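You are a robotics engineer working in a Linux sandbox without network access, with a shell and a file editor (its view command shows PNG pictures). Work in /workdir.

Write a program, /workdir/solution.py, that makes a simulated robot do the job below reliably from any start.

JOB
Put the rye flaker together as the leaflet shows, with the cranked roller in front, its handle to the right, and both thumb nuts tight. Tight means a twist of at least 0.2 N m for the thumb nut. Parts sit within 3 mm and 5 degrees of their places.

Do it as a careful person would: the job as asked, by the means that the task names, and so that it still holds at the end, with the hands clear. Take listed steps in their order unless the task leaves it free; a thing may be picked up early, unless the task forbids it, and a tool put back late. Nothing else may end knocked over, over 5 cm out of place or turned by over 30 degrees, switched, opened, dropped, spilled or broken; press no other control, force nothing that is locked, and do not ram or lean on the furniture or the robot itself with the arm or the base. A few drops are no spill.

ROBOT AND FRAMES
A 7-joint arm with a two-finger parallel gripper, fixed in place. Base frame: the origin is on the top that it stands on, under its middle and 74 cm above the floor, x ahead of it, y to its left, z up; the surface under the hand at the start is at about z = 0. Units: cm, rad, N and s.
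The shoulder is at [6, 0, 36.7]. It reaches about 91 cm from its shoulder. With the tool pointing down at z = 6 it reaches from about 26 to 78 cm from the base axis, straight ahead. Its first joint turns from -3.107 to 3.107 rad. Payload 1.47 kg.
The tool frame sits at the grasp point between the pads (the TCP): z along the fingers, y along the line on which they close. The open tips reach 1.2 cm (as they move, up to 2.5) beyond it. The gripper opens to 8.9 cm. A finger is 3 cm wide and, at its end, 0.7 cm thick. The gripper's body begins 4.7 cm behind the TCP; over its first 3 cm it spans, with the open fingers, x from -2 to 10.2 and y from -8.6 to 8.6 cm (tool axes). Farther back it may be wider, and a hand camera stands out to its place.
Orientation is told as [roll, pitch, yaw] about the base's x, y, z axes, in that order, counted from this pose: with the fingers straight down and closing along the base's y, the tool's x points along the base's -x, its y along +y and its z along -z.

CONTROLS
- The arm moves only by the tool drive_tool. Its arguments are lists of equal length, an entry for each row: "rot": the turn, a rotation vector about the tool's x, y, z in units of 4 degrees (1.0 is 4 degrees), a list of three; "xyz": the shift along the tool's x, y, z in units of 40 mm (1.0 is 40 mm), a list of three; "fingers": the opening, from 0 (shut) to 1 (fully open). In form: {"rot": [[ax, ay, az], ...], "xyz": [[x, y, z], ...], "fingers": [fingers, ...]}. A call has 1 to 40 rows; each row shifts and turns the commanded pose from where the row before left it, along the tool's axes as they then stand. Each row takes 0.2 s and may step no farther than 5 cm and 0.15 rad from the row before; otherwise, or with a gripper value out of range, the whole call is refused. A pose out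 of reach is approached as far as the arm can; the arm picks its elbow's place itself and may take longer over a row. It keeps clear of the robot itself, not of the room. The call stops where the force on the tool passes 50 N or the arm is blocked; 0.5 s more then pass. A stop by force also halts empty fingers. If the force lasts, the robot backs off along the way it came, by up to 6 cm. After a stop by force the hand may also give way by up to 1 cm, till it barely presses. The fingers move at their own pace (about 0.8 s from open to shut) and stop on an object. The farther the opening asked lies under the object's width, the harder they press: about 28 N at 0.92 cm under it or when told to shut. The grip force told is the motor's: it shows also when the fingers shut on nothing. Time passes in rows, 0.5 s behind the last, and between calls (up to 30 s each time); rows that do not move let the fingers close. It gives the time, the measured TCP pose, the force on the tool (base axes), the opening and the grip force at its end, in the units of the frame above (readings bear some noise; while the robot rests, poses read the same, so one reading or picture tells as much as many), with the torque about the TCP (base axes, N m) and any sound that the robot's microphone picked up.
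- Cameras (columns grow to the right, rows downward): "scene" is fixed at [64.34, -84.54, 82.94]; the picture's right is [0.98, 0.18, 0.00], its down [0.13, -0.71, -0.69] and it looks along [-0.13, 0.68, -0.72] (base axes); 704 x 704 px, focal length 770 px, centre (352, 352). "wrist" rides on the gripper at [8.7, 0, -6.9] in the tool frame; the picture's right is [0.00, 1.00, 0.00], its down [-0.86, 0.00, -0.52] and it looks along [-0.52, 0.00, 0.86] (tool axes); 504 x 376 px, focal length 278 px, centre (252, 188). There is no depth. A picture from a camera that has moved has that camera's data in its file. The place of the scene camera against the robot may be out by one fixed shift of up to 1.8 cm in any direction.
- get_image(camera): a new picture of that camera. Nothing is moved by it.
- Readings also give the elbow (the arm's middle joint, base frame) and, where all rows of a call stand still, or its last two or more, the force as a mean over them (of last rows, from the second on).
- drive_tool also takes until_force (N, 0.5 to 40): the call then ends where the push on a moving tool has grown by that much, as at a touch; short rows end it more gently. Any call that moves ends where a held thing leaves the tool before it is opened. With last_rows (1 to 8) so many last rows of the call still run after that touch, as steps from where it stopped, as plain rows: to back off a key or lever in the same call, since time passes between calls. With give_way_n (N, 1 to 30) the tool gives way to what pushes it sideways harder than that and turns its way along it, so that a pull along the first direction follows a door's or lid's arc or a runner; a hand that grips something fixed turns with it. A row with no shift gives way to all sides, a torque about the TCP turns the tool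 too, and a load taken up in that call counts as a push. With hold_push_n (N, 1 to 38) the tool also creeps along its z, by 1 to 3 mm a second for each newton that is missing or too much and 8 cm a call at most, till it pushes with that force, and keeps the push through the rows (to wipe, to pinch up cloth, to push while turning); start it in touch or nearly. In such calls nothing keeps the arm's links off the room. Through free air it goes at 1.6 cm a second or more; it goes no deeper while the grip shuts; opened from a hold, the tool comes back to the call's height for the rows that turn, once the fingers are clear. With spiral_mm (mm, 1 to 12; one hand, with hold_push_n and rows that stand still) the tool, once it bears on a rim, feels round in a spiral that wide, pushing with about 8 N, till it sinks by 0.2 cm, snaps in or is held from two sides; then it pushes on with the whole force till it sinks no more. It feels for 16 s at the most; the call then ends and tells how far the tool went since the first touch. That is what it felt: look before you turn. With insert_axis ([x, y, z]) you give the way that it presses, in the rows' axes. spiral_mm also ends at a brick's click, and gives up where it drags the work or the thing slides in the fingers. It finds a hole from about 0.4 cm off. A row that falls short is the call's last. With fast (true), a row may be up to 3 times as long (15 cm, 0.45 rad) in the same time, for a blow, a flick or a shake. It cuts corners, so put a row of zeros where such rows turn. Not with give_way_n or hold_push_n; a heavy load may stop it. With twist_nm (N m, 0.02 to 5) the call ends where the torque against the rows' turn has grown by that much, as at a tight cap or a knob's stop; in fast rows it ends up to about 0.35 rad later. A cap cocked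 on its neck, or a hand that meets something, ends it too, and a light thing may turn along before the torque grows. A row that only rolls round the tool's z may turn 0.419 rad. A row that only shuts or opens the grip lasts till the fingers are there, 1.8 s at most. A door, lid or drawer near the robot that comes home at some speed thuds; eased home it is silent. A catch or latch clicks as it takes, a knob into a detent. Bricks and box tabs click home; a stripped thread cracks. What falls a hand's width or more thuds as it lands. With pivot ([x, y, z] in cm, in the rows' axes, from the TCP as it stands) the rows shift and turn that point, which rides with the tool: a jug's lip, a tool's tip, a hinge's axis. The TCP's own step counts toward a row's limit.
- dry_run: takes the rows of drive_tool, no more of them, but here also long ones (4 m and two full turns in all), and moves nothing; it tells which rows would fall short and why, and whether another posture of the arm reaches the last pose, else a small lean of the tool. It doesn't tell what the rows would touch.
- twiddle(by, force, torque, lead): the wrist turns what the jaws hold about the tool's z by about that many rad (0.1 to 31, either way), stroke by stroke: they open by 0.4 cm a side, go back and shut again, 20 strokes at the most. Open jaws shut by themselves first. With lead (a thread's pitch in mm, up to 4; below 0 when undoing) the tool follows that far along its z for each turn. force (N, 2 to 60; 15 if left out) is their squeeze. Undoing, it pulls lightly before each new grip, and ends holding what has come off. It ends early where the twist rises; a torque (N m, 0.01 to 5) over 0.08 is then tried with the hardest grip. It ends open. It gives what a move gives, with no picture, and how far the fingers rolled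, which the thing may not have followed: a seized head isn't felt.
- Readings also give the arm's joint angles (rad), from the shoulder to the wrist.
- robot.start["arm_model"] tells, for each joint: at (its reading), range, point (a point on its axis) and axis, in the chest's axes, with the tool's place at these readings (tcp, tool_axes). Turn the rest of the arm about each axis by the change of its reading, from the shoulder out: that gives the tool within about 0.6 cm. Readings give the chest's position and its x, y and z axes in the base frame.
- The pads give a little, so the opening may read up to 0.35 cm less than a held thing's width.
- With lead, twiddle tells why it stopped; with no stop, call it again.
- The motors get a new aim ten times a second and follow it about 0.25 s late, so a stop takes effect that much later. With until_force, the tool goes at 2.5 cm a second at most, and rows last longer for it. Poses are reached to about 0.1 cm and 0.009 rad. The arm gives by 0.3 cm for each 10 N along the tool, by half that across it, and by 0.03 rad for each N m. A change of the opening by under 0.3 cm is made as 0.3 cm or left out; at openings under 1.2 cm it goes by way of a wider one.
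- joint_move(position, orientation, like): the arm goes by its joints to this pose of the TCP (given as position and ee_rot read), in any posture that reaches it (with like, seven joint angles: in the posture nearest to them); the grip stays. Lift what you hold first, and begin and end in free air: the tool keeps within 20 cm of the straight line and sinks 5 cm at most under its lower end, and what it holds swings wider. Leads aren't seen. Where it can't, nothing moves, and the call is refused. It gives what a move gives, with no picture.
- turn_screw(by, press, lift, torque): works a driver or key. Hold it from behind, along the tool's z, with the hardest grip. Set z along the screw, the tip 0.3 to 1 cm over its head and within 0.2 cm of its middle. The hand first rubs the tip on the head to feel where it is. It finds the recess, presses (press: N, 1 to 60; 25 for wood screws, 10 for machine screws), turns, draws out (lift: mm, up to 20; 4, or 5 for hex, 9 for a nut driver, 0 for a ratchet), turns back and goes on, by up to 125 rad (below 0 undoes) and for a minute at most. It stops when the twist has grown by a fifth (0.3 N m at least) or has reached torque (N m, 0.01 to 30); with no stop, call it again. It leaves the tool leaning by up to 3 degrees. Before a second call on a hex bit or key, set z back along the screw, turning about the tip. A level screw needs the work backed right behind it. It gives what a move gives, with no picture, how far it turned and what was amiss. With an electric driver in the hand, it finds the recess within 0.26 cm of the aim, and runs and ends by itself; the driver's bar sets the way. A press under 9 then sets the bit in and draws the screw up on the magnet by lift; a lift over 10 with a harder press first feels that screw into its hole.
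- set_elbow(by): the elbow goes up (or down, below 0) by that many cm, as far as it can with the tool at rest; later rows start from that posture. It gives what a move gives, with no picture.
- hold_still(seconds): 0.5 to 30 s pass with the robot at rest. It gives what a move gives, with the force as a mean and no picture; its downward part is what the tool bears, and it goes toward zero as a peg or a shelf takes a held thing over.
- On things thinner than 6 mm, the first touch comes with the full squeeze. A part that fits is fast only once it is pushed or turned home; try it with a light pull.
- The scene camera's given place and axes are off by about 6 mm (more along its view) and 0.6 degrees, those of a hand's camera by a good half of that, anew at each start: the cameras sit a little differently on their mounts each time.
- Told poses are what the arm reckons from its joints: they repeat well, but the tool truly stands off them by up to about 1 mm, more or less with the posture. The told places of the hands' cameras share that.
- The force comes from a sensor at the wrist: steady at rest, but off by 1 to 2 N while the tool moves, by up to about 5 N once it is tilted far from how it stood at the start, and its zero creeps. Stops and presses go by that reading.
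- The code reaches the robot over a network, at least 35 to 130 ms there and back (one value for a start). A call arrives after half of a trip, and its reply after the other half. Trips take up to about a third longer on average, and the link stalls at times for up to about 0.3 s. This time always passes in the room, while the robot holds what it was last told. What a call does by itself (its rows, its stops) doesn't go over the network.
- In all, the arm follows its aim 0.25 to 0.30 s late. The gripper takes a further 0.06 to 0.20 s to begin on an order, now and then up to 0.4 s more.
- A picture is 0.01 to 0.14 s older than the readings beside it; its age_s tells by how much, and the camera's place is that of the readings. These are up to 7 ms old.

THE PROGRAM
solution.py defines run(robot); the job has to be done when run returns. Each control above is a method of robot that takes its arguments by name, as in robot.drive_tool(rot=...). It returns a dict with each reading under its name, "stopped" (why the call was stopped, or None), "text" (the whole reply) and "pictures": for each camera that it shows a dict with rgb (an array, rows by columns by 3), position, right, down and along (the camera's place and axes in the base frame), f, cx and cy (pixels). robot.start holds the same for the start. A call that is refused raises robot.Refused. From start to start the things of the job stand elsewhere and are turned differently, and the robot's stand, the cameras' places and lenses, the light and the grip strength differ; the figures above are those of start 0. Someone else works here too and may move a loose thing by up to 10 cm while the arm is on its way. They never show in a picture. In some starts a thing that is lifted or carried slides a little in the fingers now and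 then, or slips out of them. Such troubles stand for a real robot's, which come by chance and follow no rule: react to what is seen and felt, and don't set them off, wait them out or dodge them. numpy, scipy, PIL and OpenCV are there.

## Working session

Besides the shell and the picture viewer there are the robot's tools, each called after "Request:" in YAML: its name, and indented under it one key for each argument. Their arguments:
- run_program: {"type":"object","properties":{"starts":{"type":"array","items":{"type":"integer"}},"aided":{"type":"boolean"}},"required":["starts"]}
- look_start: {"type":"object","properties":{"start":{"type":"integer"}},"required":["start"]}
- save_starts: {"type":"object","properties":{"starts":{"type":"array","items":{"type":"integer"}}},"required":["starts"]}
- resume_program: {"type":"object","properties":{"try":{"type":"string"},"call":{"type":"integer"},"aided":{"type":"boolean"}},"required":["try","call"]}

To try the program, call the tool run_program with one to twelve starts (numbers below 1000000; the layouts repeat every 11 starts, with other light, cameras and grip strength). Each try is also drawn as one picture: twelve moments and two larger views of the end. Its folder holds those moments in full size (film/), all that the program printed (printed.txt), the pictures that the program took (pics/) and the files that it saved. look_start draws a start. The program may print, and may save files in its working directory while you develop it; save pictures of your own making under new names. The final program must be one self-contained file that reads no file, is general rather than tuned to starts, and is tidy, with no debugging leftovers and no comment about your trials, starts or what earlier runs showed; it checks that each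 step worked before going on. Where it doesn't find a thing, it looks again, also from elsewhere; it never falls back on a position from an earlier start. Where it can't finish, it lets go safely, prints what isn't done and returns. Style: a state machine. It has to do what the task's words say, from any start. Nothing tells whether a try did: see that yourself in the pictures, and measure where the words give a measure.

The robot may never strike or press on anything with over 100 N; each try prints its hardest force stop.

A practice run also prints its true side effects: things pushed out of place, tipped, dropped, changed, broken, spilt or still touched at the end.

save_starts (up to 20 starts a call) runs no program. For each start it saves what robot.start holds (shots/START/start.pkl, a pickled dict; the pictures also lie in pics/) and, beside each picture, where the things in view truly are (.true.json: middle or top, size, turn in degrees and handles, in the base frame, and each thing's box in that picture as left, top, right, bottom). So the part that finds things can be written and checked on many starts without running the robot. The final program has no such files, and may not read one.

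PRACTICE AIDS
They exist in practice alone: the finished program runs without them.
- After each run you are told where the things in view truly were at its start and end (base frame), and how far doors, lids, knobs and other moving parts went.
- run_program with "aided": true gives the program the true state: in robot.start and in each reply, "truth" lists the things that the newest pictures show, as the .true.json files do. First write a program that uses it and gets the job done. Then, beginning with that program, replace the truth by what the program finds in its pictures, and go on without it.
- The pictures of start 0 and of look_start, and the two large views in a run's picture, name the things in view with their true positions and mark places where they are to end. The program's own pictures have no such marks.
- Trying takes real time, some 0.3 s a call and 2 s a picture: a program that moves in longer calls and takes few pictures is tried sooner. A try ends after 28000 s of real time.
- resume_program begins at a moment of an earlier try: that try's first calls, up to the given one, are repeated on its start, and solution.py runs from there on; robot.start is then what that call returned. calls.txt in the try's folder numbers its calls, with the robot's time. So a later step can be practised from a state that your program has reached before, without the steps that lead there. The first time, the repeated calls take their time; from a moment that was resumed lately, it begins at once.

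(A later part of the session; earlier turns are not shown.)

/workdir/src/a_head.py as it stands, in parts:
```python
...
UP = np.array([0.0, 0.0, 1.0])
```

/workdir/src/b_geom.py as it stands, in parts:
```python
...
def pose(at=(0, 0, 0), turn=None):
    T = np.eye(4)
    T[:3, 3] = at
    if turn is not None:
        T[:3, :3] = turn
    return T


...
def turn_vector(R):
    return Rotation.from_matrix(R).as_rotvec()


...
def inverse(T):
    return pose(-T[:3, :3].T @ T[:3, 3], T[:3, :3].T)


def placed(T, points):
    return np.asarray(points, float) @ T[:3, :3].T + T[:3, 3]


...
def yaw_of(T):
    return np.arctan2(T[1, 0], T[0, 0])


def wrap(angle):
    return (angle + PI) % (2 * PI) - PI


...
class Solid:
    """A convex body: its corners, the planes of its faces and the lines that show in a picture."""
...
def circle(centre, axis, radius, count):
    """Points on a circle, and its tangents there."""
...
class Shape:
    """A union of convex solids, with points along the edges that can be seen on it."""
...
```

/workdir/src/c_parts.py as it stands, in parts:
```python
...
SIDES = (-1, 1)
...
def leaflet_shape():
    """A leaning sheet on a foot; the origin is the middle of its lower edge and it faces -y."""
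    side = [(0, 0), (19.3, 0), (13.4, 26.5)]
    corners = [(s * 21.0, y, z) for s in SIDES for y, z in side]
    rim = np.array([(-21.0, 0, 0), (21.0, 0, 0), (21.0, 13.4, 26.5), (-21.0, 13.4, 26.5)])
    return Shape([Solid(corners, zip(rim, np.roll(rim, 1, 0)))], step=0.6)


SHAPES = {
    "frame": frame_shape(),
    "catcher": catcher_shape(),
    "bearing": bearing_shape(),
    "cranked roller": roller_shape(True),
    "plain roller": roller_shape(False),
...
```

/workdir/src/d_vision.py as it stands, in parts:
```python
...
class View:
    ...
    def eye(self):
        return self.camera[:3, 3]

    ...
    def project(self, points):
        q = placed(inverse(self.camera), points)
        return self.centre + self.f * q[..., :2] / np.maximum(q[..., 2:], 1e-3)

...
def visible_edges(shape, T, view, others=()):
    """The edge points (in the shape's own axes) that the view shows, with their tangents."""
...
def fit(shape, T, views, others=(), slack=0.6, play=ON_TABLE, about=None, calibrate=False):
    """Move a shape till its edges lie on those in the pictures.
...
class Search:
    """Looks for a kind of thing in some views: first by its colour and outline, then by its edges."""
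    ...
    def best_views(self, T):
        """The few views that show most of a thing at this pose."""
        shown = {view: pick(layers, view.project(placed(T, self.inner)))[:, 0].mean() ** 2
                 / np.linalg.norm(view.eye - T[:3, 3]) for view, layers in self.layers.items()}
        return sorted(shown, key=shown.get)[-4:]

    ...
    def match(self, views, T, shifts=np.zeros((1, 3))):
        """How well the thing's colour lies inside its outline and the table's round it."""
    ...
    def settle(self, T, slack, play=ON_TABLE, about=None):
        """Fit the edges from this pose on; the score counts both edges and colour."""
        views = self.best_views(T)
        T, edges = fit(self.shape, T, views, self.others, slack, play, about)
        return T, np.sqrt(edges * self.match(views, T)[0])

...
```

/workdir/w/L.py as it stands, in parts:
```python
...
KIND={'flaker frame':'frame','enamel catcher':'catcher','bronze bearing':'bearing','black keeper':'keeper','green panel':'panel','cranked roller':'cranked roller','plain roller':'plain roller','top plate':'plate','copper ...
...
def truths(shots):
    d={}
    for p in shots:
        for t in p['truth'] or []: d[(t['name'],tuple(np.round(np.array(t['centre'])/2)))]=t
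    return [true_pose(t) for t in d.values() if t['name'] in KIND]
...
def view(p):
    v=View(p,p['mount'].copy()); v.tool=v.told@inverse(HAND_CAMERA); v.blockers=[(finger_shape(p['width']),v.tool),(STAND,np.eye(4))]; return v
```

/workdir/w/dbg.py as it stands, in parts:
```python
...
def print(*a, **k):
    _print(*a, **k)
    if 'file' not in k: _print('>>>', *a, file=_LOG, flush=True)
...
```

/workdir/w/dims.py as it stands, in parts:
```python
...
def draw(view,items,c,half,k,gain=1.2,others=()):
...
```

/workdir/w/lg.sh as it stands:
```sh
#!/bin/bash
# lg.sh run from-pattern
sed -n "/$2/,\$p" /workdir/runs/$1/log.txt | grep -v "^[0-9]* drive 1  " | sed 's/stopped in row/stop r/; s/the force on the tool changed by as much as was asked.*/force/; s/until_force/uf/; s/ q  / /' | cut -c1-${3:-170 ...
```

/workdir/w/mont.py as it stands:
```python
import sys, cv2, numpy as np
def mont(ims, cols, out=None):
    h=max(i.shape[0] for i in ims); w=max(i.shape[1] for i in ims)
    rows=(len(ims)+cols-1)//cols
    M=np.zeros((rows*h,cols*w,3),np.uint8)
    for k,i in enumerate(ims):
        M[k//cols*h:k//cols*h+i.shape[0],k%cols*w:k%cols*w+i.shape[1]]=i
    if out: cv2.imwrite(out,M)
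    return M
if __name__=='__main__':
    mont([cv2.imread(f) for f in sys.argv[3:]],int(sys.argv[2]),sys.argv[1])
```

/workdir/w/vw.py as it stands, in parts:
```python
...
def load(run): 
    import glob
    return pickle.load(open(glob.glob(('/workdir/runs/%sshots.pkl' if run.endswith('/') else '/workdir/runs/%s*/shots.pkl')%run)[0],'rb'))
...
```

View /workdir/start0/pics/000_scene.png

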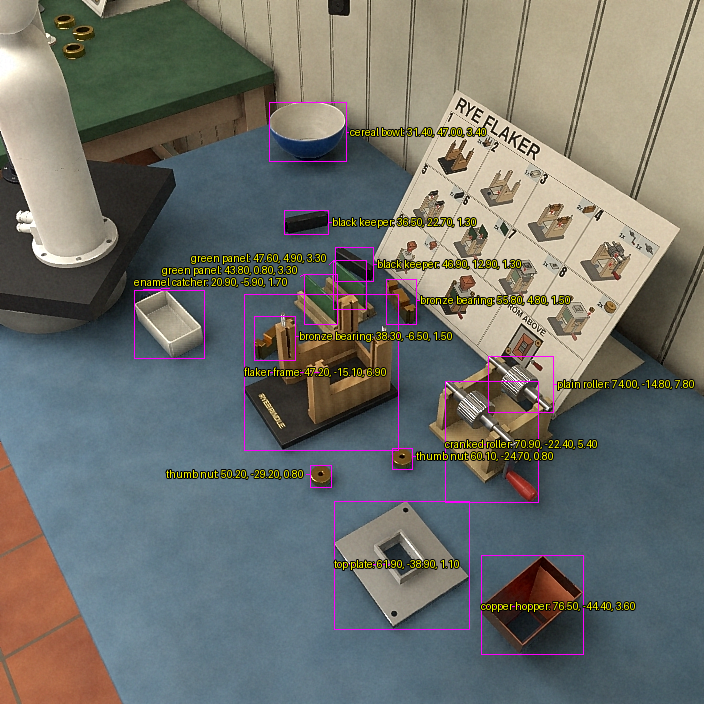

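```bash
cd /workdir && ls w runs/016_start2 runs/016_start2/film; cat w/vw.py; sed -n 1,200p w/dims.py | head -80; python3 -c "
import json,glob
for f in sorted(glob.glob('shots/0/pics/*scene*.true.json')):
    for t in json.load(open(f)): print(t)
" | cut -c1-420
```

```text
runs/016_start2:
calls.txt
film
film.png
log.txt
pics
printed.txt
shots.pkl
solution.py
start.pkl

runs/016_start2/film:
00_0s.png
01_23s.png
02_62s.png
03_117s.png
04_155s.png
05_193s.png
06_243s.png
07_304s.png
08_376s.png
09_490s.png
10_730s.png
11_963s.png

w:
L.py
a.png
b.png
ba0.py
c.png
d1.py
d2.py
d3.py
d4.py
dbg.py
dims.py
e1.py
e2.py
e3.py
e4.py
e5.py
e6.py
e7.py
lg.sh
m004.pkl
mont.py
o1
o2
show.py
t1.py
t10.py
t11.py
t12.py
t13.py
t14.py
t15.py
t2.py
t3.py
t4.py
t5.py
t6.py
t7.py
t8.py
t9.py
vw.py
xlib.py
import pickle,cv2,sys,numpy as np
sys.path.insert(0,'/workdir/w')
from mont import mont
def load(run): 
    import glob
    return pickle.load(open(glob.glob(('/workdir/runs/%sshots.pkl' if run.endswith('/') else '/workdir/runs/%s*/shots.pkl')%run)[0],'rb'))
def bgr(s): return np.ascontiguousarray(s['rgb'][:,:,::-1])
def proj(s,P):
    d=np.asarray(P,float)-s['position']; z=d@s['along']
    return np.stack([s['cx']+s['f']*(d@s['right'])/z,s['cy']+s['f']*(d@s['down'])/z],-1)
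def crop(s,c,half,k,gain=1.0):
    u,v=proj(s,c); u=int(u-half); v=int(v-half)
    M=np.array([[k,0,-k*u+(k-1)/2],[0,k,-k*v+(k-1)/2]],float)
    im=cv2.warpAffine(bgr(s),M,(int(2*half*k),int(2*half*k)),flags=cv2.INTER_CUBIC)
    if gain!=1: im=(255*(im/255.)**(1/gain)).astype(np.uint8)
    cv2.putText(im,s['tag'],(3,14),0,0.5,(0,255,255))
    return im
def rect(s,c,yaw,z,ext,k=40,gain=1.2,grid=True):
    xs=np.arange(ext[0],ext[1],1/k); ys=np.arange(ext[3],ext[2],-1/k)
    X,Y=np.meshgrid(xs,ys); cs,sn=np.cos(yaw),np.sin(yaw)
    P=np.stack([c[0]+cs*X-sn*Y,c[1]+sn*X+cs*Y,np.full_like(X,z)],-1)
    uv=proj(s,P).astype(np.float32)-0.5
    im=cv2.remap(bgr(s),uv[...,0],uv[...,1],cv2.INTER_CUBIC)
    im=(255*(im/255.)**(1/gain)).astype(np.uint8)
    if grid:
        for x in range(int(np.ceil(ext[0])),int(ext[1])+1):
            for y in range(int(np.ceil(ext[2])),int(ext[3])+1):
                cv2.drawMarker(im,(int((x-ext[0])*k),int((ext[3]-y)*k)),(0,0,255) if x%5==0 and y%5==0 else (255,255,0),cv2.MARKER_CROSS,5)
    return im
import sys; sys.path.insert(0,'/workdir/w')
from vw import load, mont, pickle
for f in ('a_head','b_geom','d_vision'): exec(open(f'/workdir/src/{f}.py').read())
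np.set_printoptions(precision=3,suppress=True,linewidth=160)
def draw(view,items,c,half,k,gain=1.2,others=()):
    u,v=view.project(np.array(c,float)); u=int(u-half); v=int(v-half)
    M=np.array([[k,0,-k*u],[0,k,-k*v]],float)
    im=cv2.warpAffine(np.ascontiguousarray(view.rgb[:,:,::-1]),M,(int(2*half*k),int(2*half*k)),flags=cv2.INTER_CUBIC)
    im=(255*(im/255.)**(1/gain)).astype(np.uint8)
    for shape,T in items:
        p,t=visible_edges(shape,T,view,[o for o in items if o[1] is not T]+list(others))
        for a in (view.project(placed(T,p))-[u,v])*k: cv2.circle(im,(int(a[0]*8),int(a[1]*8)),8,(255,0,255),-1,cv2.LINE_AA,3)
    return im
def fitdims(build,D,free,T,views,reaches=(5,4,3,3,2,2),calibrate=False,play=ON_TABLE,others=()):
    D=dict(D); D0=dict(D)
    for reach in reaches:
        sh=build(**D); T,sc=fit(sh,T,views,others,(reach,),play,calibrate=calibrate)
        alts=[]
        for n in free:
            for e in (1e-3,-1e-3):
                a=build(**{**D,n:D[n]+e})
                if len(a.points)==len(sh.points): alts.append((a,e)); break
            else: alts.append((sh,1))
        K=len(free); H=np.diag(np.r_[np.full(K,20.),1/np.array(play)**2,1/np.array(MOUNT_PLAY)**2 if calibrate else np.full(6,1e12)]); g=np.zeros(K+12)
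        for v in views:
            eye=placed(inverse(T),v.eye); allp,_=sh.edges(eye)
            p,t=visible_edges(sh,T,v,others)
            if not len(p): continue
            from scipy.spatial import cKDTree
            idx=cKDTree(allp).query(p)[1]
            w=placed(T,p); n,tg,cl=find_edges(v,w,t@T[:3,:3].T,reach); px=v.project(w); miss=np.sum(n*(tg-px),1)
            cols=[]
            for a,e in alts:
                ap=a.edges(eye)[0]
                if len(ap)!=len(allp): cols.append(np.zeros(len(p))); continue
                c=np.sum(n*(v.project(placed(T,ap[idx]))-px),1)/e; c[np.abs(c)>200]=0; cols.append(c)
            q=placed(inverse(v.camera),w); pull=np.c_[n,-np.sum(n*q[:,:2],1)/q[:,2]]*v.f/q[:,2:]; own=pull@v.camera[:3,:3].T@T[:3,:3]
            J=np.hstack([np.array(cols).T,own,np.cross(p,own),-pull,np.cross(pull,q)]); wt=cl/(1+(miss/max(.6,.3*reach))**2)
            H+=J.T@(J*wt[:,None]); g+=J.T@(wt*miss)
        d=np.linalg.solve(H,g)
        for i,n in enumerate(free): D[n]+=d[i]
        T=nudged(T,d[K:K+6])
        if calibrate: views[0].mount[:]=nudged(views[0].mount,d[K+6:])
    print({k:round(float(v),2) for k,v in D.items()},'\n  at',T[:3,3],np.degrees(yaw_of(T)).round(2),'score',round(sc,2),'mount',views[0].mount[:3,3],np.degrees(turn_vector(views[0].mount[:3,:3])))
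    return D,T
time_s
things
```

```bash
cd /workdir && w/lg.sh 016_start2 "== align catcher" 150 | sed -n 1,150p
```

```text
== align catcher catcher
89 drive 3  t 158.6 [61.25  5.91 17.63] F [-0.5 -0.1 -1.2] w 5.6 28.1  
90 picture 25
    fit catcher score 0.65 d [-0.04 -0.   -0.  ] r [-0.04  0.12 -0.04]
    fit catcher score 0.54 d [ 0.27  0.03 -0.06] r [-0.36 -0.72 -0.18]
    slid px 0.9
    hold ERR [ 0.05 -0.06  0.  ] -0.2 tilt 0.0/1
    frame [56.59 -2.77 -0.03] 151.78 ERR [ 0.05  0.01 -0.03] -0.2 tilt 0.0/0
91 drive 14  t 162.2 [61.24  6.    6.05] F [-0.3  0.1 -1.2] w 5.6 28.0  
92 picture 26
    fit catcher score 0.61 d [-0.03 -0.   -0.02] r [ 0.01  0.17 -0.03]
    fit catcher score 0.56 d [ 0.04  0.   -0.01] r [-0.11  0.06  0.03]
    slid px 0.9
    hold ERR [ 0.07 -0.03  0.02] -0.1 tilt 0.1/0
    fit frame score 0.80 d [ 0.01 -0.03  0.01] r [ 0.01 -0.   -0.04]
    frame [56.6  -2.74 -0.01] 151.74 ERR [ 0.06 -0.02 -0.01] -0.3 tilt 0.0/0
93 drive 3  t 163.7 [61.36  5.91  5.74] F [-0.2  0.2 -1.4] w 5.6 27.6  
== slide catcher catcher
94 drive 7 {'uf': 3.0} t 165.9 [61.39  5.93  4.28] F [-0.7 -0.1  0.3] w 5.6 27.8 stop r 7: force
95 drive 1 {'uf': 7.0} t 166.7 [61.28  5.93  4.33] F [ 0.1 -0.2 -1.3] w 5.6 27.9  
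98 drive 7  t 170.8 [61.31  5.83 11.39] F [-0.4  0.  -0.3] w 6.55 0.1  
== push catcher catcher
101 joint 0  t 174.6 [63.28  9.54 11.26] F [-0.1  0.4  0.1] w 2.75 0.1 q [ 0.3  0.7 -0.1  1.6 -0.1  0.9  2.3]  
102 drive 6  t 176.5 [63.19  9.55  5.24] F [-0.3  0.   0. ] w 2.75 0.0  
103 drive 16 {'uf': 4.0} t 180.6 [60.38  4.3   5.51] F [ 0.1  1.  -0.7] w 2.75 0.4 stop r 16: force
104 drive 8  t 182.8 [62.08  7.43 13.67] F [-0.2  0.3 -0.3] w 2.75 0.1  
== check catcher catcher
105 picture 27
    fit frame score 0.91 d [-0.    0.03 -0.  ] r [ 0.02 -0.    0.07]
    frame [56.58 -2.76 -0.02] 151.81 ERR [ 0.06  0.   -0.02] -0.2 tilt 0.0/0
    fit catcher score 0.73 d [-0.03 -0.01 -0.03] r [-0.11  0.01  0.09]
catcher: 0.05 cm and 0.1 degrees off its seat, score 0.73
== choose catcher catcher
== plan bearing catcher
    grip pitch 0 w 1.6 cost 0.00 park False at [48.1  26.88 -0.01]
== reach bearing bearing
108 joint 0  t 191.8 [48.12 26.84 10.29] F [-0.2  0.1 -0.2] w 3.55 0.0 q [ 0.6  0.5  0.   2.1 -0.   0.5 -2.4]  
109 picture 28
    measure bearing True [-0.07 -0.02 -0.  ] 0.0 ERR [-0.05  0.07 -0.01] 0.4 tilt 0.0/0
== take bearing bearing
110 drive 2  t 193.1 [48.06 26.98  7.81] F [-0.1 -0.2 -0.1] w 3.55 0.1  
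111 drive 9 {'uf': 5.0} t 195.5 [48.12 26.95  3.33] F [ 0.1  0.2 -0.5] w 3.55 0.0  
113 drive 2  t 198.0 [48.07 26.94  3.28] F [-0.2  0.  -0.4] w 1.6 27.7  
114 picture 29
    fit bearing score 0.82 d [-0.09 -0.    0.03] r [ 0.08 -0.26 -0.1 ]
    fit bearing score 0.84 d [-0.14  0.    0.07] r [ 0.1  -0.47 -0.16]
115 drive 4  t 199.6 [48.07 26.88  7.36] F [-0.1  0.1 -3.2] w 1.6 28.3  
== carry bearing bearing
117 joint 0  t 206.5 [60.51 -4.88 24.62] F [-0.3  0.  -3.2] w 1.6 28.2 q [-0.1  0.3 -0.   1.8  0.   1.   2. ]  
118 drive 4  t 208.0 [60.44 -4.86 18.56] F [-0.5 -0.1 -2.8] w 1.6 28.7  
== align bearing bearing
119 drive 3  t 209.2 [60.45 -4.86 18.59] F [-0.4 -0.1 -3. ] w 1.6 28.3  
120 picture 30
    fit bearing score 0.75 d [-0.05 -0.    0.02] r [ 0.02 -0.38  0.02]
    fit bearing score 0.76 d [-0.08  0.    0.04] r [ 0.06 -0.52 -0.03]
    slid px 0.4
    hold ERR [ 0.05  0.11 -0.01] -0.2 tilt 0.0/0
    fit frame score 0.88 d [ 0.    0.02 -0.  ] r [-0.   -0.   -0.05]
    frame [56.57 -2.78 -0.02] 151.76 ERR [ 0.05  0.02 -0.02] -0.2 tilt 0.0/0
121 drive 5  t 211.2 [60.53 -4.85 15.62] F [-0.1  0.3 -2.7] w 1.6 28.0  
122 picture 31
    fit bearing score 0.80 d [-0.06 -0.    0.01] r [ 0.02 -0.35  0.02]
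    fit bearing score 0.61 d [0.41 0.02 0.05] r [-0.23  4.92  0.01]
    slid px 0.6
    hold ERR [ 0.07  0.12 -0.01] -0.2 tilt 0.0/0
    fit frame score 0.87 d [-0.   -0.02  0.  ] r [ 0.   -0.01 -0.05]
    frame [56.59 -2.76 -0.01] 151.71 ERR [ 0.05  0.   -0.02] -0.3 tilt 0.0/0
123 drive 3  t 212.8 [60.53 -4.91 15.19] F [ 0.   0.2 -2.9] w 1.6 27.5  
== insert bearing bearing
124 drive 17 {'uf': 5.0} t 216.9 [60.51 -4.88  9.3 ] F [-0.3  0.  -2.6] w 1.6 27.8 stop r 17: force
== release bearing bearing
127 drive 7  t 220.8 [60.51 -4.82 16.26] F [ 0.  -0.1 -0.4] w 2.56 0.2  
== check bearing bearing
128 picture 32
    fit frame score 0.88 d [-0.01  0.01  0.  ] r [ 0.02 -0.01  0.03]
    frame [56.59 -2.78 -0.01] 151.74 ERR [ 0.04  0.01 -0.01] -0.3 tilt 0.1/0
    fit bearing score 0.95 d [-0.01 -0.02 -0.09] r [-0.01 -0.09 -0.1 ]
bearing: 0.10 cm and 0.1 degrees off its seat, score 0.95
== choose bearing bearing
== plan bearing bearing
    grip pitch 0 w 1.6 cost 0.00 park False at [34.26 25.24 -0.02]
== reach bearing bearing
130 drive 2  t 223.7 [60.52 -4.79 20.22] F [-0.1 -0.2 -0.3] w 3.55 0.1  
131 joint 0  t 226.8 [34.25 25.24 10.29] F [ 0.1 -0.2 -0.3] w 3.55 0.1 q [ 0.7  0.2  0.   2.6 -0.   0.4 -0.1]  
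132 picture 33
    measure bearing True [ 0.01  0.03 -0.  ] 0.0 ERR [ 0.01  0.04 -0.02] 0.4 tilt 0.0/0
== take bearing bearing
133 drive 2  t 228.1 [34.4  25.3   7.81] F [ 0.1 -0.1 -0.1] w 3.55 0.0  
134 drive 9 {'uf': 5.0} t 230.5 [34.31 25.35  3.27] F [0.3 0.  0. ] w 3.55 0.0  
136 drive 2  t 232.8 [34.31 25.35  3.27] F [0.1 0.  0.5] w 1.6 27.6  
137 picture 34
    fit bearing score 0.77 d [-0.07 -0.    0.02] r [-0.02 -0.22 -0.05]
    fit bearing score 0.79 d [-0.12  0.    0.07] r [-0.01 -0.34 -0.1 ]
138 drive 4  t 234.3 [34.34 25.28  7.32] F [ 0.   0.1 -3.1] w 1.6 28.3  
== carry bearing bearing
140 joint 0  t 238.1 [52.76 -0.6  20.59] F [-0.2  0.2 -2.8] w 1.6 27.7 q [-0.   0.2 -0.   2.2  0.   0.8 -1.1]  
141 drive 2  t 239.9 [52.69 -0.67 18.58] F [-0.2  0.  -2.7] w 1.6 28.3  
== align bearing bearing
142 drive 3  t 241.1 [52.7  -0.65 18.58] F [-0.1 -0.1 -2.7] w 1.6 28.0  
143 picture 35
    fit bearing score 0.71 d [-0.05  0.    0.01] r [-0.02 -0.3  -0.03]
    fit bearing score 0.72 d [-0.1   0.01  0.09] r [-0.08 -0.17 -0.06]
    slid px 0.4
    hold ERR [ 0.08  0.02 -0.01] -0.1 tilt 0.0/0
    fit frame score 0.86 d [ 0.04 -0.02 -0.  ] r [-0.01  0.01  0.02]
    frame [56.56 -2.75 -0.01] 151.76 ERR [ 0.08 -0.   -0.01] -0.2 tilt 0.0/0
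144 drive 5  t 243.1 [52.79 -0.65 15.6 ] F [-0.1 -0.1 -2.8] w 1.6 27.5  
145 picture 36
    fit bearing score 0.71 d [-0.05  0.01  0.02] r [-0.01 -0.34 -0.06]
    fit bearing score 0.72 d [-0.09  0.01  0.1 ] r [-0.06 -0.06 -0.1 ]
    slid px 0.5
    hold ERR [ 0.   -0.01 -0.07] -0.2 tilt 0.0/0
    fit frame score 0.85 d [-0.01  0.    0.  ] r [-0.02  0.   -0.03]
    frame [56.57 -2.75 -0.01] 151.73 ERR [ 0.06  0.   -0.01] -0.3 tilt 0.0/0
146 drive 3  t 244.7 [52.82 -0.68 15.17] F [-0.1  0.  -2.8] w 1.6 27.6  
== insert bearing bearing
147 drive 17 {'uf': 5.0} t 246.1 [52.83 -0.63 14.57] F [-0.3  0.2 -2.3] w 1.6 28.1 stop r 4: force
148 drive 3  t 247.3 [52.81 -0.62 14.38] F [ 0.   0.1 -2.7] w 1.6 27.7  
149 drive 2  t 248.3 [52.71 -0.46 14.73] F [ 0.2 -0.2 -2.7] w 1.6 28.3  
150 drive 16 {'uf': 5.0} t 249.4 [52.75 -0.51 14.64] F [ 0.7 -1.8 -1.4] w 1.6 28.1 stop r 3: force
151 drive 3  t 250.7 [52.76 -0.53 14.63] F [-0.2 -1.7  1.6] w 1.6 27.8  
152 drive 2  t 251.7 [52.7 -0.5 14.7] F [ 0.2 -0.2 -2.6] w 1.6 28.3  
153 drive 16 {'uf': 5.0} t 254.6 [52.75 -0.61 11.13] F [ 1.8 -1.2 -3.6] w 1.6 27.5 stop r 11: force
154 drive 3  t 255.8 [52.77 -0.56 11.14] F [ 2.  -1.9 -2.1] w 1.6 28.0  
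155 drive 2  t 256.8 [52.8  -0.58 11.35] F [ 1. -1. -3.] w 1.6 27.8  
156 drive 7 {'uf': 5.0} t 259.0 [52.81 -0.57  9.26] F [-0.2 -0.2 -2.8] w 1.6 28.6 stop r 7: force
== release bearing bearing
159 drive 7  t 262.9 [52.78 -0.59 16.26] F [-0.1  0.1 -0.3] w 2.56 0.1  
== check bearing bearing
160 picture 37
    fit frame score 0.84 d [ 0.01 -0.01 -0.  ] r [-0.01  0.01  0.03]
    frame [56.57 -2.74 -0.01] 151.76 ERR [ 0.08 -0.   -0.01] -0.2 tilt 0.0/0
    fit bearing score 0.96 d [-0.02 -0.05 -0.11] r [-0.32  0.06 -0.11]
bearing: 0.12 cm and 0.3 degrees off its seat, score 0.96
== choose bearing bearing
== plan cranked roller bearing
    grip pitch 0 w 4.0 cost 0.00 park False at [ 39.19 -14.38   7.78]
== reach cranked roller cranked roller
163 joint 0  t 267.5 [ 39.16 -14.44  19.76] F [-0.1  0.1 -0.1] w 5.97 0.1 q [-0.4 -0.1 -0.   2.6  0.   0.7 -1.5]  
164 drive 3  t 268.8 [ 39.18 -14.42  15.76] F [-0.2 -0.1 -0.1] w 5.97 0.0  
165 picture 38
    measure rest True [-0.04  0.06  0.  ] 0.0 ERR [ 0.01  0.02 -0.04] 0.1 tilt 0.0/0
    fit cranked roller score 0.78 d [-0.05  0.01 -0.01] r [ 0.    0.   -0.01]
    measure cranked roller True [-0.01  0.1  -0.  ] 0.0 ERR [-0.06 -0.03  0.01] 0.3 tilt 0.0/0
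== take cranked roller cranked roller
166 drive 2  t 270.4 [ 39.25 -14.24  13.23] F [-0.1  0.2 -0.3] w 5.97 0.1  
167 drive 9 {'uf': 5.0} t 272.8 [ 39.24 -14.25   8.73] F [-0.3 -0.1 -0.2] w 5.97 0.0  
169 drive 2  t 275.2 [ 39.22 -14.25   8.74] F [-0.3 -0.1 -0.1] w 3.95 27.7  
170 picture 39
    fit cranked roller score 0.72 d [-0.17  0.    0.1 ] r [-0.   -1.31 -0.09]
```

```bash
cd /workdir && python3 -c "
import json,glob
for f in sorted(glob.glob('shots/0/pics/*scene*.true.json')):
    for t in json.load(open(f))['things']: print(t)
" | cut -c1-330; python3 - <<'E'
import json,glob,collections
c=collections.Counter()
for s in range(20):
    for f in sorted(glob.glob(f'/workdir/shots/{s}/pics/*.true.json')):
        for t in json.load(open(f))['things']:
            c[t['name']]+=1
print(c)
E
```

```text
{'name': 'flaker frame', 'centre': [47.2, -15.1, 6.9], 'size': [12.0, 18.5, 13.8], 'yaw': -49.0, 'tilt': 0, 'foot_top_z': [0.0, 13.8], 'box': [244, 294, 398, 450]}
{'name': 'enamel catcher', 'centre': [20.9, -5.9, 1.7], 'size': [5.6, 13.0, 3.4], 'yaw': -131.0, 'tilt': 0, 'foot_top_z': [0.0, 3.4], 'box': [134, 290, 204, 358]}
{'name': 'bronze bearing', 'centre': [38.3, -6.5, 1.5], 'size': [1.6, 7.9, 3.0], 'yaw': 151.0, 'tilt': 0, 'foot_top_z': [0.0, 3.0], 'box': [254, 316, 295, 360]}
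{'name': 'black keeper', 'centre': [36.5, 22.7, 1.3], 'size': [1.6, 7.9, 2.5], 'yaw': -60.0, 'tilt': 0, 'foot_top_z': [0.0, 2.5], 'box': [284, 210, 328, 234]}
{'name': 'green panel', 'centre': [43.8, 0.8, 3.3], 'size': [7.9, 0.4, 5.6], 'yaw': -43.0, 'tilt': 0, 'foot_top_z': [0.5, 6.1], 'box': [304, 274, 337, 324]}
{'name': 'bronze bearing', 'centre': [55.8, 4.8, 1.5], 'size': [1.6, 7.9, 3.0], 'yaw': 35.0, 'tilt': 0, 'foot_top_z': [0.0, 3.0], 'box': [386, 279, 416, 324]}
{'name': 'black keeper', 'centre': [46.9, 12.9, 1.3], 'size': [1.6, 7.9, 2.5], 'yaw': -124.0, 'tilt': 0, 'foot_top_z': [0.0, 2.5], 'box': [335, 247, 373, 281]}
{'name': 'green panel', 'centre': [47.6, 4.9, 3.3], 'size': [7.9, 0.4, 5.6], 'yaw': -43.0, 'tilt': 0, 'foot_top_z': [0.5, 6.1], 'box': [333, 260, 366, 309]}
{'name': 'cranked roller', 'centre': [70.9, -22.4, 5.4], 'size': [17.2, 4.0, 8.7], 'yaw': -43.0, 'tilt': 0, 'foot_top_z': [1.0, 9.8], 'handles': [[68.7, -20.3, 7.8]], 'box': [445, 381, 538, 502]}
{'name': 'plain roller', 'centre': [74.0, -14.8, 7.8], 'size': [11.2, 4.0, 4.0], 'yaw': -43.0, 'tilt': 9, 'foot_top_z': [5.5, 10.1], 'handles': [[74.0, -14.8, 7.8]], 'box': [488, 356, 553, 412]}
{'name': 'top plate', 'centre': [61.9, -38.9, 1.1], 'size': [10.8, 12.4, 2.2], 'yaw': 44.0, 'tilt': 0, 'foot_top_z': [0.0, 2.2], 'handles': [[61.9, -38.9, 1.5]], 'box': [334, 501, 469, 629]}
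{'name': 'copper hopper', 'centre': [76.5, -44.4, 3.6], 'size': [5.6, 9.2, 7.2], 'yaw': -41.0, 'tilt': 0, 'foot_top_z': [0.0, 7.2], 'box': [481, 555, 583, 654]}
{'name': 'thumb nut', 'centre': [50.2, -29.2, 0.8], 'size': [2.6, 2.6, 1.6], 'yaw': -90.0, 'tilt': 0, 'foot_top_z': [0.0, 1.6], 'box': [310, 465, 331, 487]}
{'name': 'thumb nut', 'centre': [60.1, -24.7, 0.8], 'size': [2.6, 2.6, 1.6], 'yaw': -52.0, 'tilt': 0, 'foot_top_z': [0.0, 1.6], 'box': [392, 448, 412, 469]}
{'name': 'cereal bowl', 'centre': [31.4, 47.0, 3.4], 'size': [15.0, 14.8, 6.8], 'yaw': -45.0, 'tilt': 0, 'foot_top_z': [0.0, 6.8], 'box': [269, 102, 346, 161]}
Counter({'bronze bearing': 80, 'black keeper': 80, 'green panel': 80, 'thumb nut': 80, 'flaker frame': 40, 'enamel catcher': 40, 'plain roller': 40, 'top plate': 40, 'cranked roller': 38, 'copper hopper': 38, 'panel holder': 22, 'roller rest': 18, 'leaflet': 12, 'cereal bowl': 2})
```

```bash
cd /workdir && cat > w/t16.py <<'E'
exec(open('/workdir/w/L.py').read())
for s in range(11):
    sh=load('007_start%d/'%s)
    d={}
    for p in sh:
        for t in p['truth'] or []: d[(t['name'],tuple(np.round(np.array(t['centre'])/3)))]=t
    tr=dict(truths(sh)); F=tr['frame']; Lf=tr['leaflet']
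    print(s,'frame',F[:2,3],round(np.degrees(yaw_of(F))),'leaflet',Lf[:2,3],round(np.degrees(yaw_of(Lf))),'frame in leaflet',placed(inverse(Lf),F[:3,3])[:2],round(np.degrees(wrap(yaw_of(F)-yaw_of(Lf)))),'robot in leaflet',placed(inverse(Lf),(0,0,0))[:2],[(t['name'],t['centre'],placed(inverse(Lf),t['centre'])[:2]) for t in d.values() if t['name'] not in KIND], [t['size'] for t in d.values() if t['name']=='leaflet'])
E
python3 w/t16.py; cat runs/016_start6/printed.txt | tail -20; cat runs/016_start2/printed.txt | tail -40 | cut -c1-250
```

```text
0 frame [ 48.9  -13.62] -49 leaflet [64.48  0.88] -45 frame in leaflet [ -0.76 -21.27] -4 robot in leaflet [-44.97 -46.21] [('cereal bowl', [31.4, 47.0, 3.4], array([-56.  ,   9.23]))] [[42.0, 19.3, 26.5]]
1 frame [ 44.15 -14.88] 87 leaflet [ 42.1  -41.55] 180 frame in leaflet [ -2.05 -26.67] -93 robot in leaflet [ 42.1  -41.55] [] [[42.0, 19.3, 26.5]]
2 frame [56.64 -2.79] 152 leaflet [ 61.98 -11.08] -135 frame in leaflet [-2.09 -9.63] -73 robot in leaflet [ 35.99 -51.66] [] [[42.0, 19.3, 26.5]]
3 frame [39.26 31.58] -106 leaflet [51.25 30.  ] -90 frame in leaflet [ -1.58 -11.99] -16 robot in leaflet [ 30.   -51.25] [] [[42.0, 19.3, 26.5]]
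4 frame [53.5   3.98] 49 leaflet [64.04 -7.72] -133 frame in leaflet [ -1.36 -15.68] -178 robot in leaflet [ 38.03 -52.1 ] [] [[42.0, 19.3, 26.5]]
5 frame [ 32.67 -40.87] 97 leaflet [ 34.06 -50.56] -178 frame in leaflet [ 1.06 -9.72] -85 robot in leaflet [ 32.28 -51.71] [] [[42.0, 19.3, 26.5]]
6 frame [ 38.2  -35.04] -175 leaflet [ 38.7  -51.45] -180 frame in leaflet [  0.5  -16.41] 5 robot in leaflet [ 38.7  -51.45] [] [[42.0, 19.3, 26.5]]
7 frame [ 54.52 -31.75] 178 leaflet [ 50.47 -49.85] 179 frame in leaflet [ -3.74 -18.17] -1 robot in leaflet [ 51.33 -48.96] [] [[42.0, 19.3, 26.5]]
8 frame [ 42.88 -35.47] -165 leaflet [ 37.94 -49.66] 178 frame in leaflet [ -4.45 -14.35] 17 robot in leaflet [ 39.65 -48.3 ] [] [[42.0, 19.3, 26.5]]
9 frame [ 39.35 -20.28] -51 leaflet [75.86 -4.8 ] -46 frame in leaflet [-14.23 -37.02] -5 robot in leaflet [-56.15 -51.23] [('cereal bowl', [38.5, 47.0, 3.4], array([-63.22,   9.11]))] [[42.0, 19.3, 26.5]]
10 frame [46.59  4.74] -118 leaflet [53.88 -4.38] -135 frame in leaflet [ -1.29 -11.6 ] 17 robot in leaflet [ 35.   -41.19] [] [[42.0, 19.3, 26.5]]
the leaflet and the frame were not both found
not done: catcher, bearing, bearing, cranked roller, plain roller, keeper, keeper, panel, panel, plate, nut, nut, hopper
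the flaker is together
```

```bash
cd /workdir && cat > w/t17.py <<'E'
exec(open('/workdir/w/L.py').read())
ims=[]
for run in ('016_start6','016_start2'):
    sh=load(run+'/'); tr=dict(truths(sh)); T=tr['leaflet']
    vs=[view(p) for p in sh if p['state']=='survey']
    S=Search('leaflet',vs)
    for v in S.best_views(T)[1:]:
        im=np.ascontiguousarray(v.rgb[:,:,::-1]).copy()
        P,_=visible_edges(SHAPES['leaflet'],T,v)
        for a in v.project(placed(T,P)): cv2.circle(im,(int(a[0]*8),int(a[1]*8)),8,(255,0,255),-1,cv2.LINE_AA,3)
        ims.append(im)
cv2.imwrite('w/a.png',np.vstack([np.hstack(ims[:3]),np.hstack(ims[3:])]))
E
python3 w/t17.py
```

```text
(no output)
```

View /workdir/w/a.png

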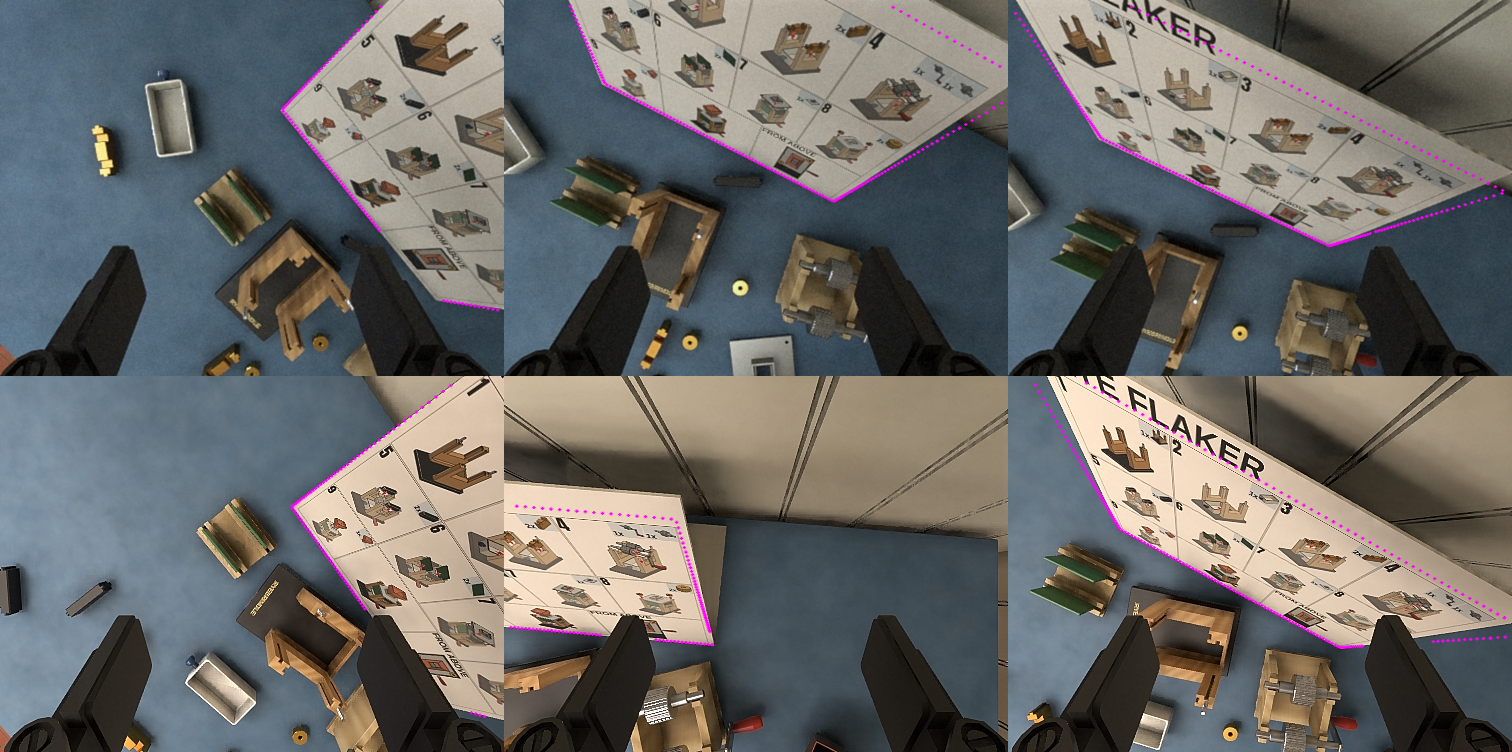

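```bash
cd /workdir && cat > w/t18.py <<'E'
exec(open('/workdir/w/L.py').read())
def lf(d,h):
    side = [(0, 0), (19.3, 0), (d, h)]
    corners = [(s * 21.0, y, z) for s in SIDES for y, z in side]
    rim = np.array([(-21.0, 0, 0), (21.0, 0, 0), (21.0, d, h), (-21.0, d, h)])
    return Shape([Solid(corners, zip(rim, np.roll(rim, 1, 0)))], step=0.6)
data=[]
for run in ('016_start6','016_start2','016_start3','016_start9','016_start5'):
    sh=load(run+'/'); tr=dict(truths(sh)); T=tr['leaflet']
    vs=[view(p) for p in sh if p['state']=='survey']
    data.append((T,Search('leaflet',vs).best_views(T)))
for d in (13.4,14.5,15.0,15.5,16,16.5,17,17.5,18.5):
    print(d,[round(fit(lf(d,26.5),T,vs,(),0.8)[1],2) for T,vs in data])
E
python3 w/t18.py
```

```text
13.4 [np.float64(0.65), np.float64(0.6), np.float64(0.58), np.float64(0.68), np.float64(0.63)]
14.5 [np.float64(0.78), np.float64(0.72), np.float64(0.74), np.float64(0.67), np.float64(0.68)]
15.0 [np.float64(0.96), np.float64(0.94), np.float64(0.71), np.float64(0.83), np.float64(0.74)]
15.5 [np.float64(0.7), np.float64(0.73), np.float64(0.6), np.float64(0.73), np.float64(0.77)]
16 [np.float64(0.65), np.float64(0.7), np.float64(0.64), np.float64(0.66), np.float64(0.66)]
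16.5 [np.float64(0.65), np.float64(0.66), np.float64(0.65), np.float64(0.59), np.float64(0.64)]
17 [np.float64(0.67), np.float64(0.62), np.float64(0.61), np.float64(0.57), np.float64(0.61)]
17.5 [np.float64(0.67), np.float64(0.6), np.float64(0.58), np.float64(0.55), np.float64(0.57)]
18.5 [np.float64(0.65), np.float64(0.62), np.float64(0.56), np.float64(0.58), np.float64(0.54)]
```

```bash
cd /workdir && sed -i 's/(13.4, 26.5)\]/(15.1, 26.5)]/; s/(21.0, 13.4, 26.5), (-21.0, 13.4, 26.5)/(21.0, 15.1, 26.5), (-21.0, 15.1, 26.5)/' src/c_parts.py && grep -n "15.1" src/c_parts.py; grep -v "^[0-9]* \(drive\|joint\)" runs/016_start4/log.txt | cut -c1-200; cat > w/t19.py <<'E'
exec(open('/workdir/w/L.py').read())
run='016_start4'
sh=load(run+'/'); tr=dict(truths(sh)); T=tr['frame']; print(T[:3,3],np.degrees(yaw_of(T)))
vs=[view(p) for p in sh if p['state']=='survey']
U=[T for k,T in sh[-1]['things'] if k=='frame'][0]; print(U[:3,3],np.degrees(yaw_of(U)))
S=Search('frame',vs,[(SHAPES['leaflet'],tr['leaflet'])])
print('true',S.match(S.best_views(T),T),S.settle(T,0.5)[1],'wrong',S.match(S.best_views(U),U),S.settle(U,.5)[1])
ims=[draw(v,[(SHAPES['frame'],U)],T[:3,3]+5*UP,90,2.1) for v in S.best_views(T)]
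ims2=[draw(view(p),[(SHAPES['frame'],U)],T[:3,3]+5*UP,189,1.0) for p in sh if p['state']=='calibrate']
cv2.imwrite('w/a.png',np.vstack([np.hstack(ims),np.hstack(ims2)]))
E
python3 w/t19.py
```

```text
74:    side = [(0, 0), (19.3, 0), (15.1, 26.5)]
76:    rim = np.array([(-21.0, 0, 0), (21.0, 0, 0), (21.0, 15.1, 26.5), (-21.0, 15.1, 26.5)])
== survey None None
6 picture 0
9 picture 1
12 picture 2
15 picture 3
18 picture 4
21 picture 5
24 picture 6
27 picture 7
31 picture 8
34 picture 9
    among frame 0.63 [54.32  4.01 -0.02]
   cpu 15.9
== calibrate None None
39 picture 10
42 picture 11
45 picture 12
48 picture 13
    fit frame score 0.39 d [-0.24  0.4  -0.  ] r [-0.   0.   0.5]
    fit frame score 0.44 d [-0.07  0.07  0.  ] r [0.04 0.05 0.02]
    mount [-0.11  0.31  0.11] [-0.2   0.05  0.06]
>>> trouble: the frame does not look as it should
== recover None None
[53.5   3.98  0.  ] 49.00000000000001
[54.32  4.01 -0.02] 48.35835852240385
true [0.71] 0.6098271276847683 wrong [0.73] 0.6624606392273854
```

View /workdir/w/a.png

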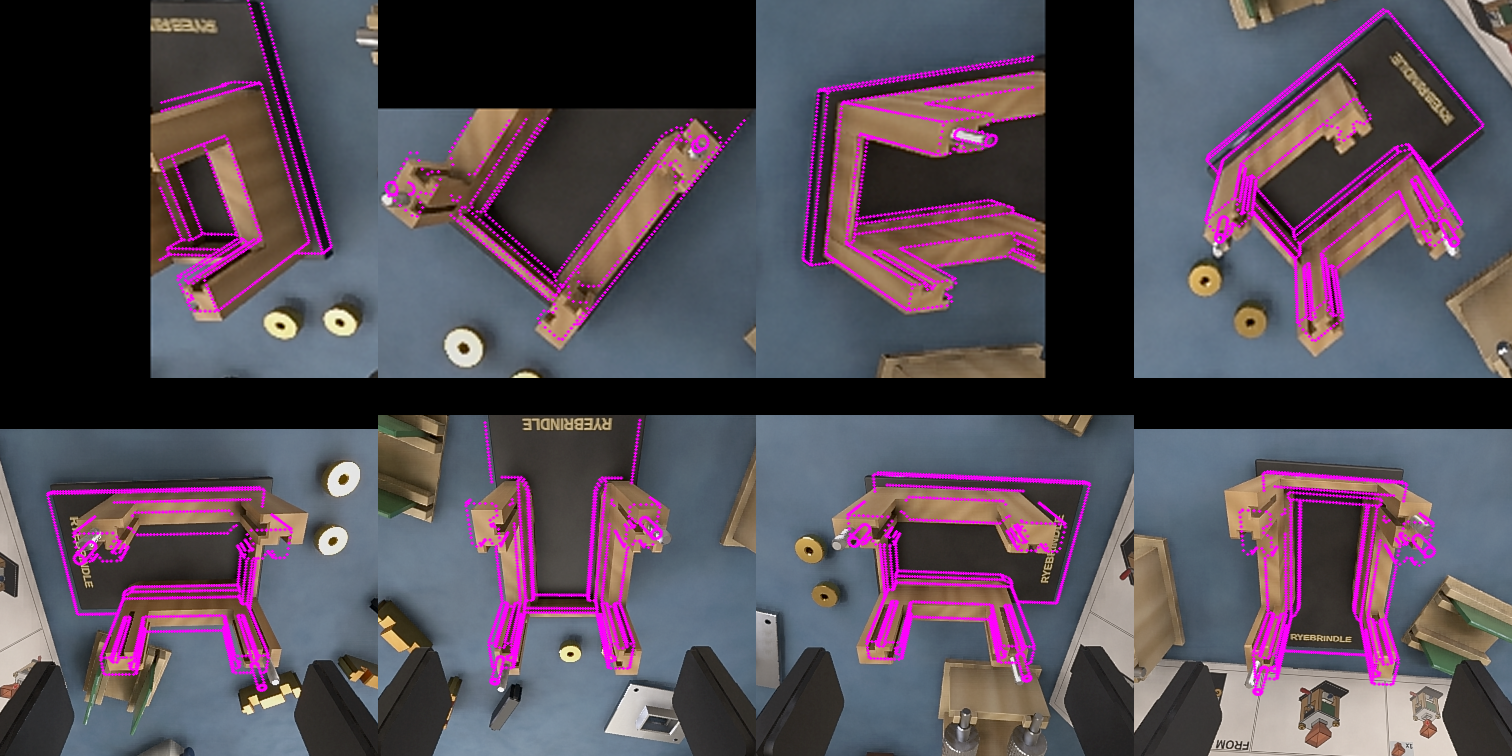

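```bash
cd /workdir && cat > w/t20.py <<'E'
exec(open('/workdir/w/L.py').read())
def calib(F,views,mount,verbose=False):
    best=(0,None,None); n=0
    for off in [(0,0,0)]+[tuple(p) for r in (0.5,1.0) for p in circle(np.zeros(3),UP,r,6)[0]]:
        mount[:]=pose(off); T=F; n+=1
        for slack in (0.9,0.6,0.3): T,score=fit(SHAPES['frame'],T,views,slack=slack,calibrate=True)
        if verbose: print(np.array(off),round(score,2),T[:3,3],mount[:3,3],np.degrees(turn_vector(mount[:3,:3])))
        if score>best[0]: best=(score,T,mount.copy())
        if score>0.72 and not verbose: break
    return best,n
for run in sys.argv[1:]:
    sh=load(run+'/'); tr=dict(truths(sh)); ps=[p for p in sh if p['state']=='calibrate']
    if not ps: continue
    vs=[view(p) for p in ps]; mount=np.eye(4)
    for v in vs: v.mount=mount
    F=[T for k,T in ps[0]['things'] if k=='frame'][0]; t0=time.time()
    (sc,T,m),n=calib(F,vs,mount,len(sys.argv)==2); print(run,round(sc,2),n,T[:3,3]-tr['frame'][:3,3],m[:3,3],np.degrees(turn_vector(m[:3,:3])),round(time.time()-t0,1))
E
python3 w/t20.py 016_start4; python3 w/t20.py 016_start{2,3,5,7,9,10} 015_start{0,1} 014_start{0,1,7}
```

```text
[0 0 0] 0.85 [53.56  4.07 -0.02] [-0.09  0.48  0.7 ] [-0.1   0.03  0.04]
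[-0.25  0.43  0.  ] 0.85 [53.56  4.08 -0.02] [-0.1   0.49  0.7 ] [-0.07  0.06 -0.  ]
[-0.5  0.   0. ] 0.45 [54.1   4.11 -0.02] [-0.42  0.18  0.51] [-0.01 -0.06 -0.03]
[-0.25 -0.43  0.  ] 0.34 [53.85  4.09 -0.02] [-0.03  0.58 -0.42] [ 1.4  -0.15 -0.14]
[ 0.25 -0.43  0.  ] 0.3 [54.05  4.1  -0.02] [ 0.25  0.01 -0.21] [ 0.59 -0.05 -0.04]
[ 0.5 -0.   0. ] 0.42 [54.13  4.13 -0.02] [0.29 0.16 0.49] [-0.03  0.1   0.11]
[0.25 0.43 0.  ] 0.85 [53.56  4.08 -0.02] [-0.08  0.49  0.7 ] [-0.07  0.01  0.06]
[-0.5   0.87  0.  ] 0.85 [53.56  4.08 -0.01] [-0.11  0.49  0.7 ] [-0.07  0.08 -0.03]
[-1.  0.  0.] 0.42 [54.36  4.14 -0.02] [-0.67 -0.    0.44] [-0.04  0.06 -0.03]
[-0.5  -0.87  0.  ] 0.29 [54.37  3.89 -0.02] [-0.02 -0.53 -0.33] [-0.39 -0.86 -0.61]
[ 0.5  -0.87  0.  ] 0.31 [54.02  4.15 -0.02] [ 0.42 -1.17  0.  ] [-1.66 -0.21 -0.12]
[ 1. -0.  0.] 0.43 [54.32  4.14 -0.02] [0.52 0.03 0.44] [-0.08 -0.07  0.03]
[0.5  0.87 0.  ] 0.42 [54.09  4.07 -0.02] [0.39 0.73 0.46] [ 1.09 -0.17 -0.08]
016_start4 0.85 13 [ 0.06  0.1  -0.02] [-0.08  0.49  0.7 ] [-0.07  0.01  0.06] 20.6
016_start2 0.91 1 [-0.06  0.02 -0.03] [-0.07  0.04 -0.07] [-0.03 -0.12 -0.06] 1.3
016_start3 0.89 1 [ 0.08  0.05 -0.05] [-0.    0.16 -0.27] [0.06 0.13 0.06] 1.3
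016_start5 0.8 1 [-0.04  0.08  0.02] [-0.2   0.21  0.41] [0.34 0.47 0.31] 1.7
016_start7 0.86 1 [-0.04 -0.06  0.  ] [ 0.45 -0.27  0.37] [ 0.19 -0.28 -0.23] 1.6
016_start9 0.92 1 [-0.01 -0.11  0.11] [ 0.14 -0.32  0.13] [0.18 0.14 0.14] 1.7
016_start10 0.88 1 [-0.05  0.07 -0.05] [0.25 0.25 0.13] [-0.1  -0.03 -0.07] 1.7
015_start0 0.91 1 [ 0.02 -0.05  0.03] [ 0.08  0.01 -0.07] [ 0.2  -0.26 -0.18] 1.1
015_start1 0.87 1 [ 0.08 -0.04  0.07] [-0.01 -0.48  0.01] [-0.2  -0.04 -0.02] 1.1
014_start0 0.9 1 [-0.   -0.03  0.02] [ 0.09 -0.02 -0.04] [ 0.15 -0.33 -0.11] 1.7
014_start1 0.87 1 [ 0.06 -0.03  0.1 ] [-0.01 -0.49  0.  ] [-0.22 -0.02 -0.08] 1.7
014_start7 0.87 1 [-0.05 -0.06  0.02] [ 0.45 -0.26  0.35] [ 0.18 -0.25 -0.27] 1.8
```

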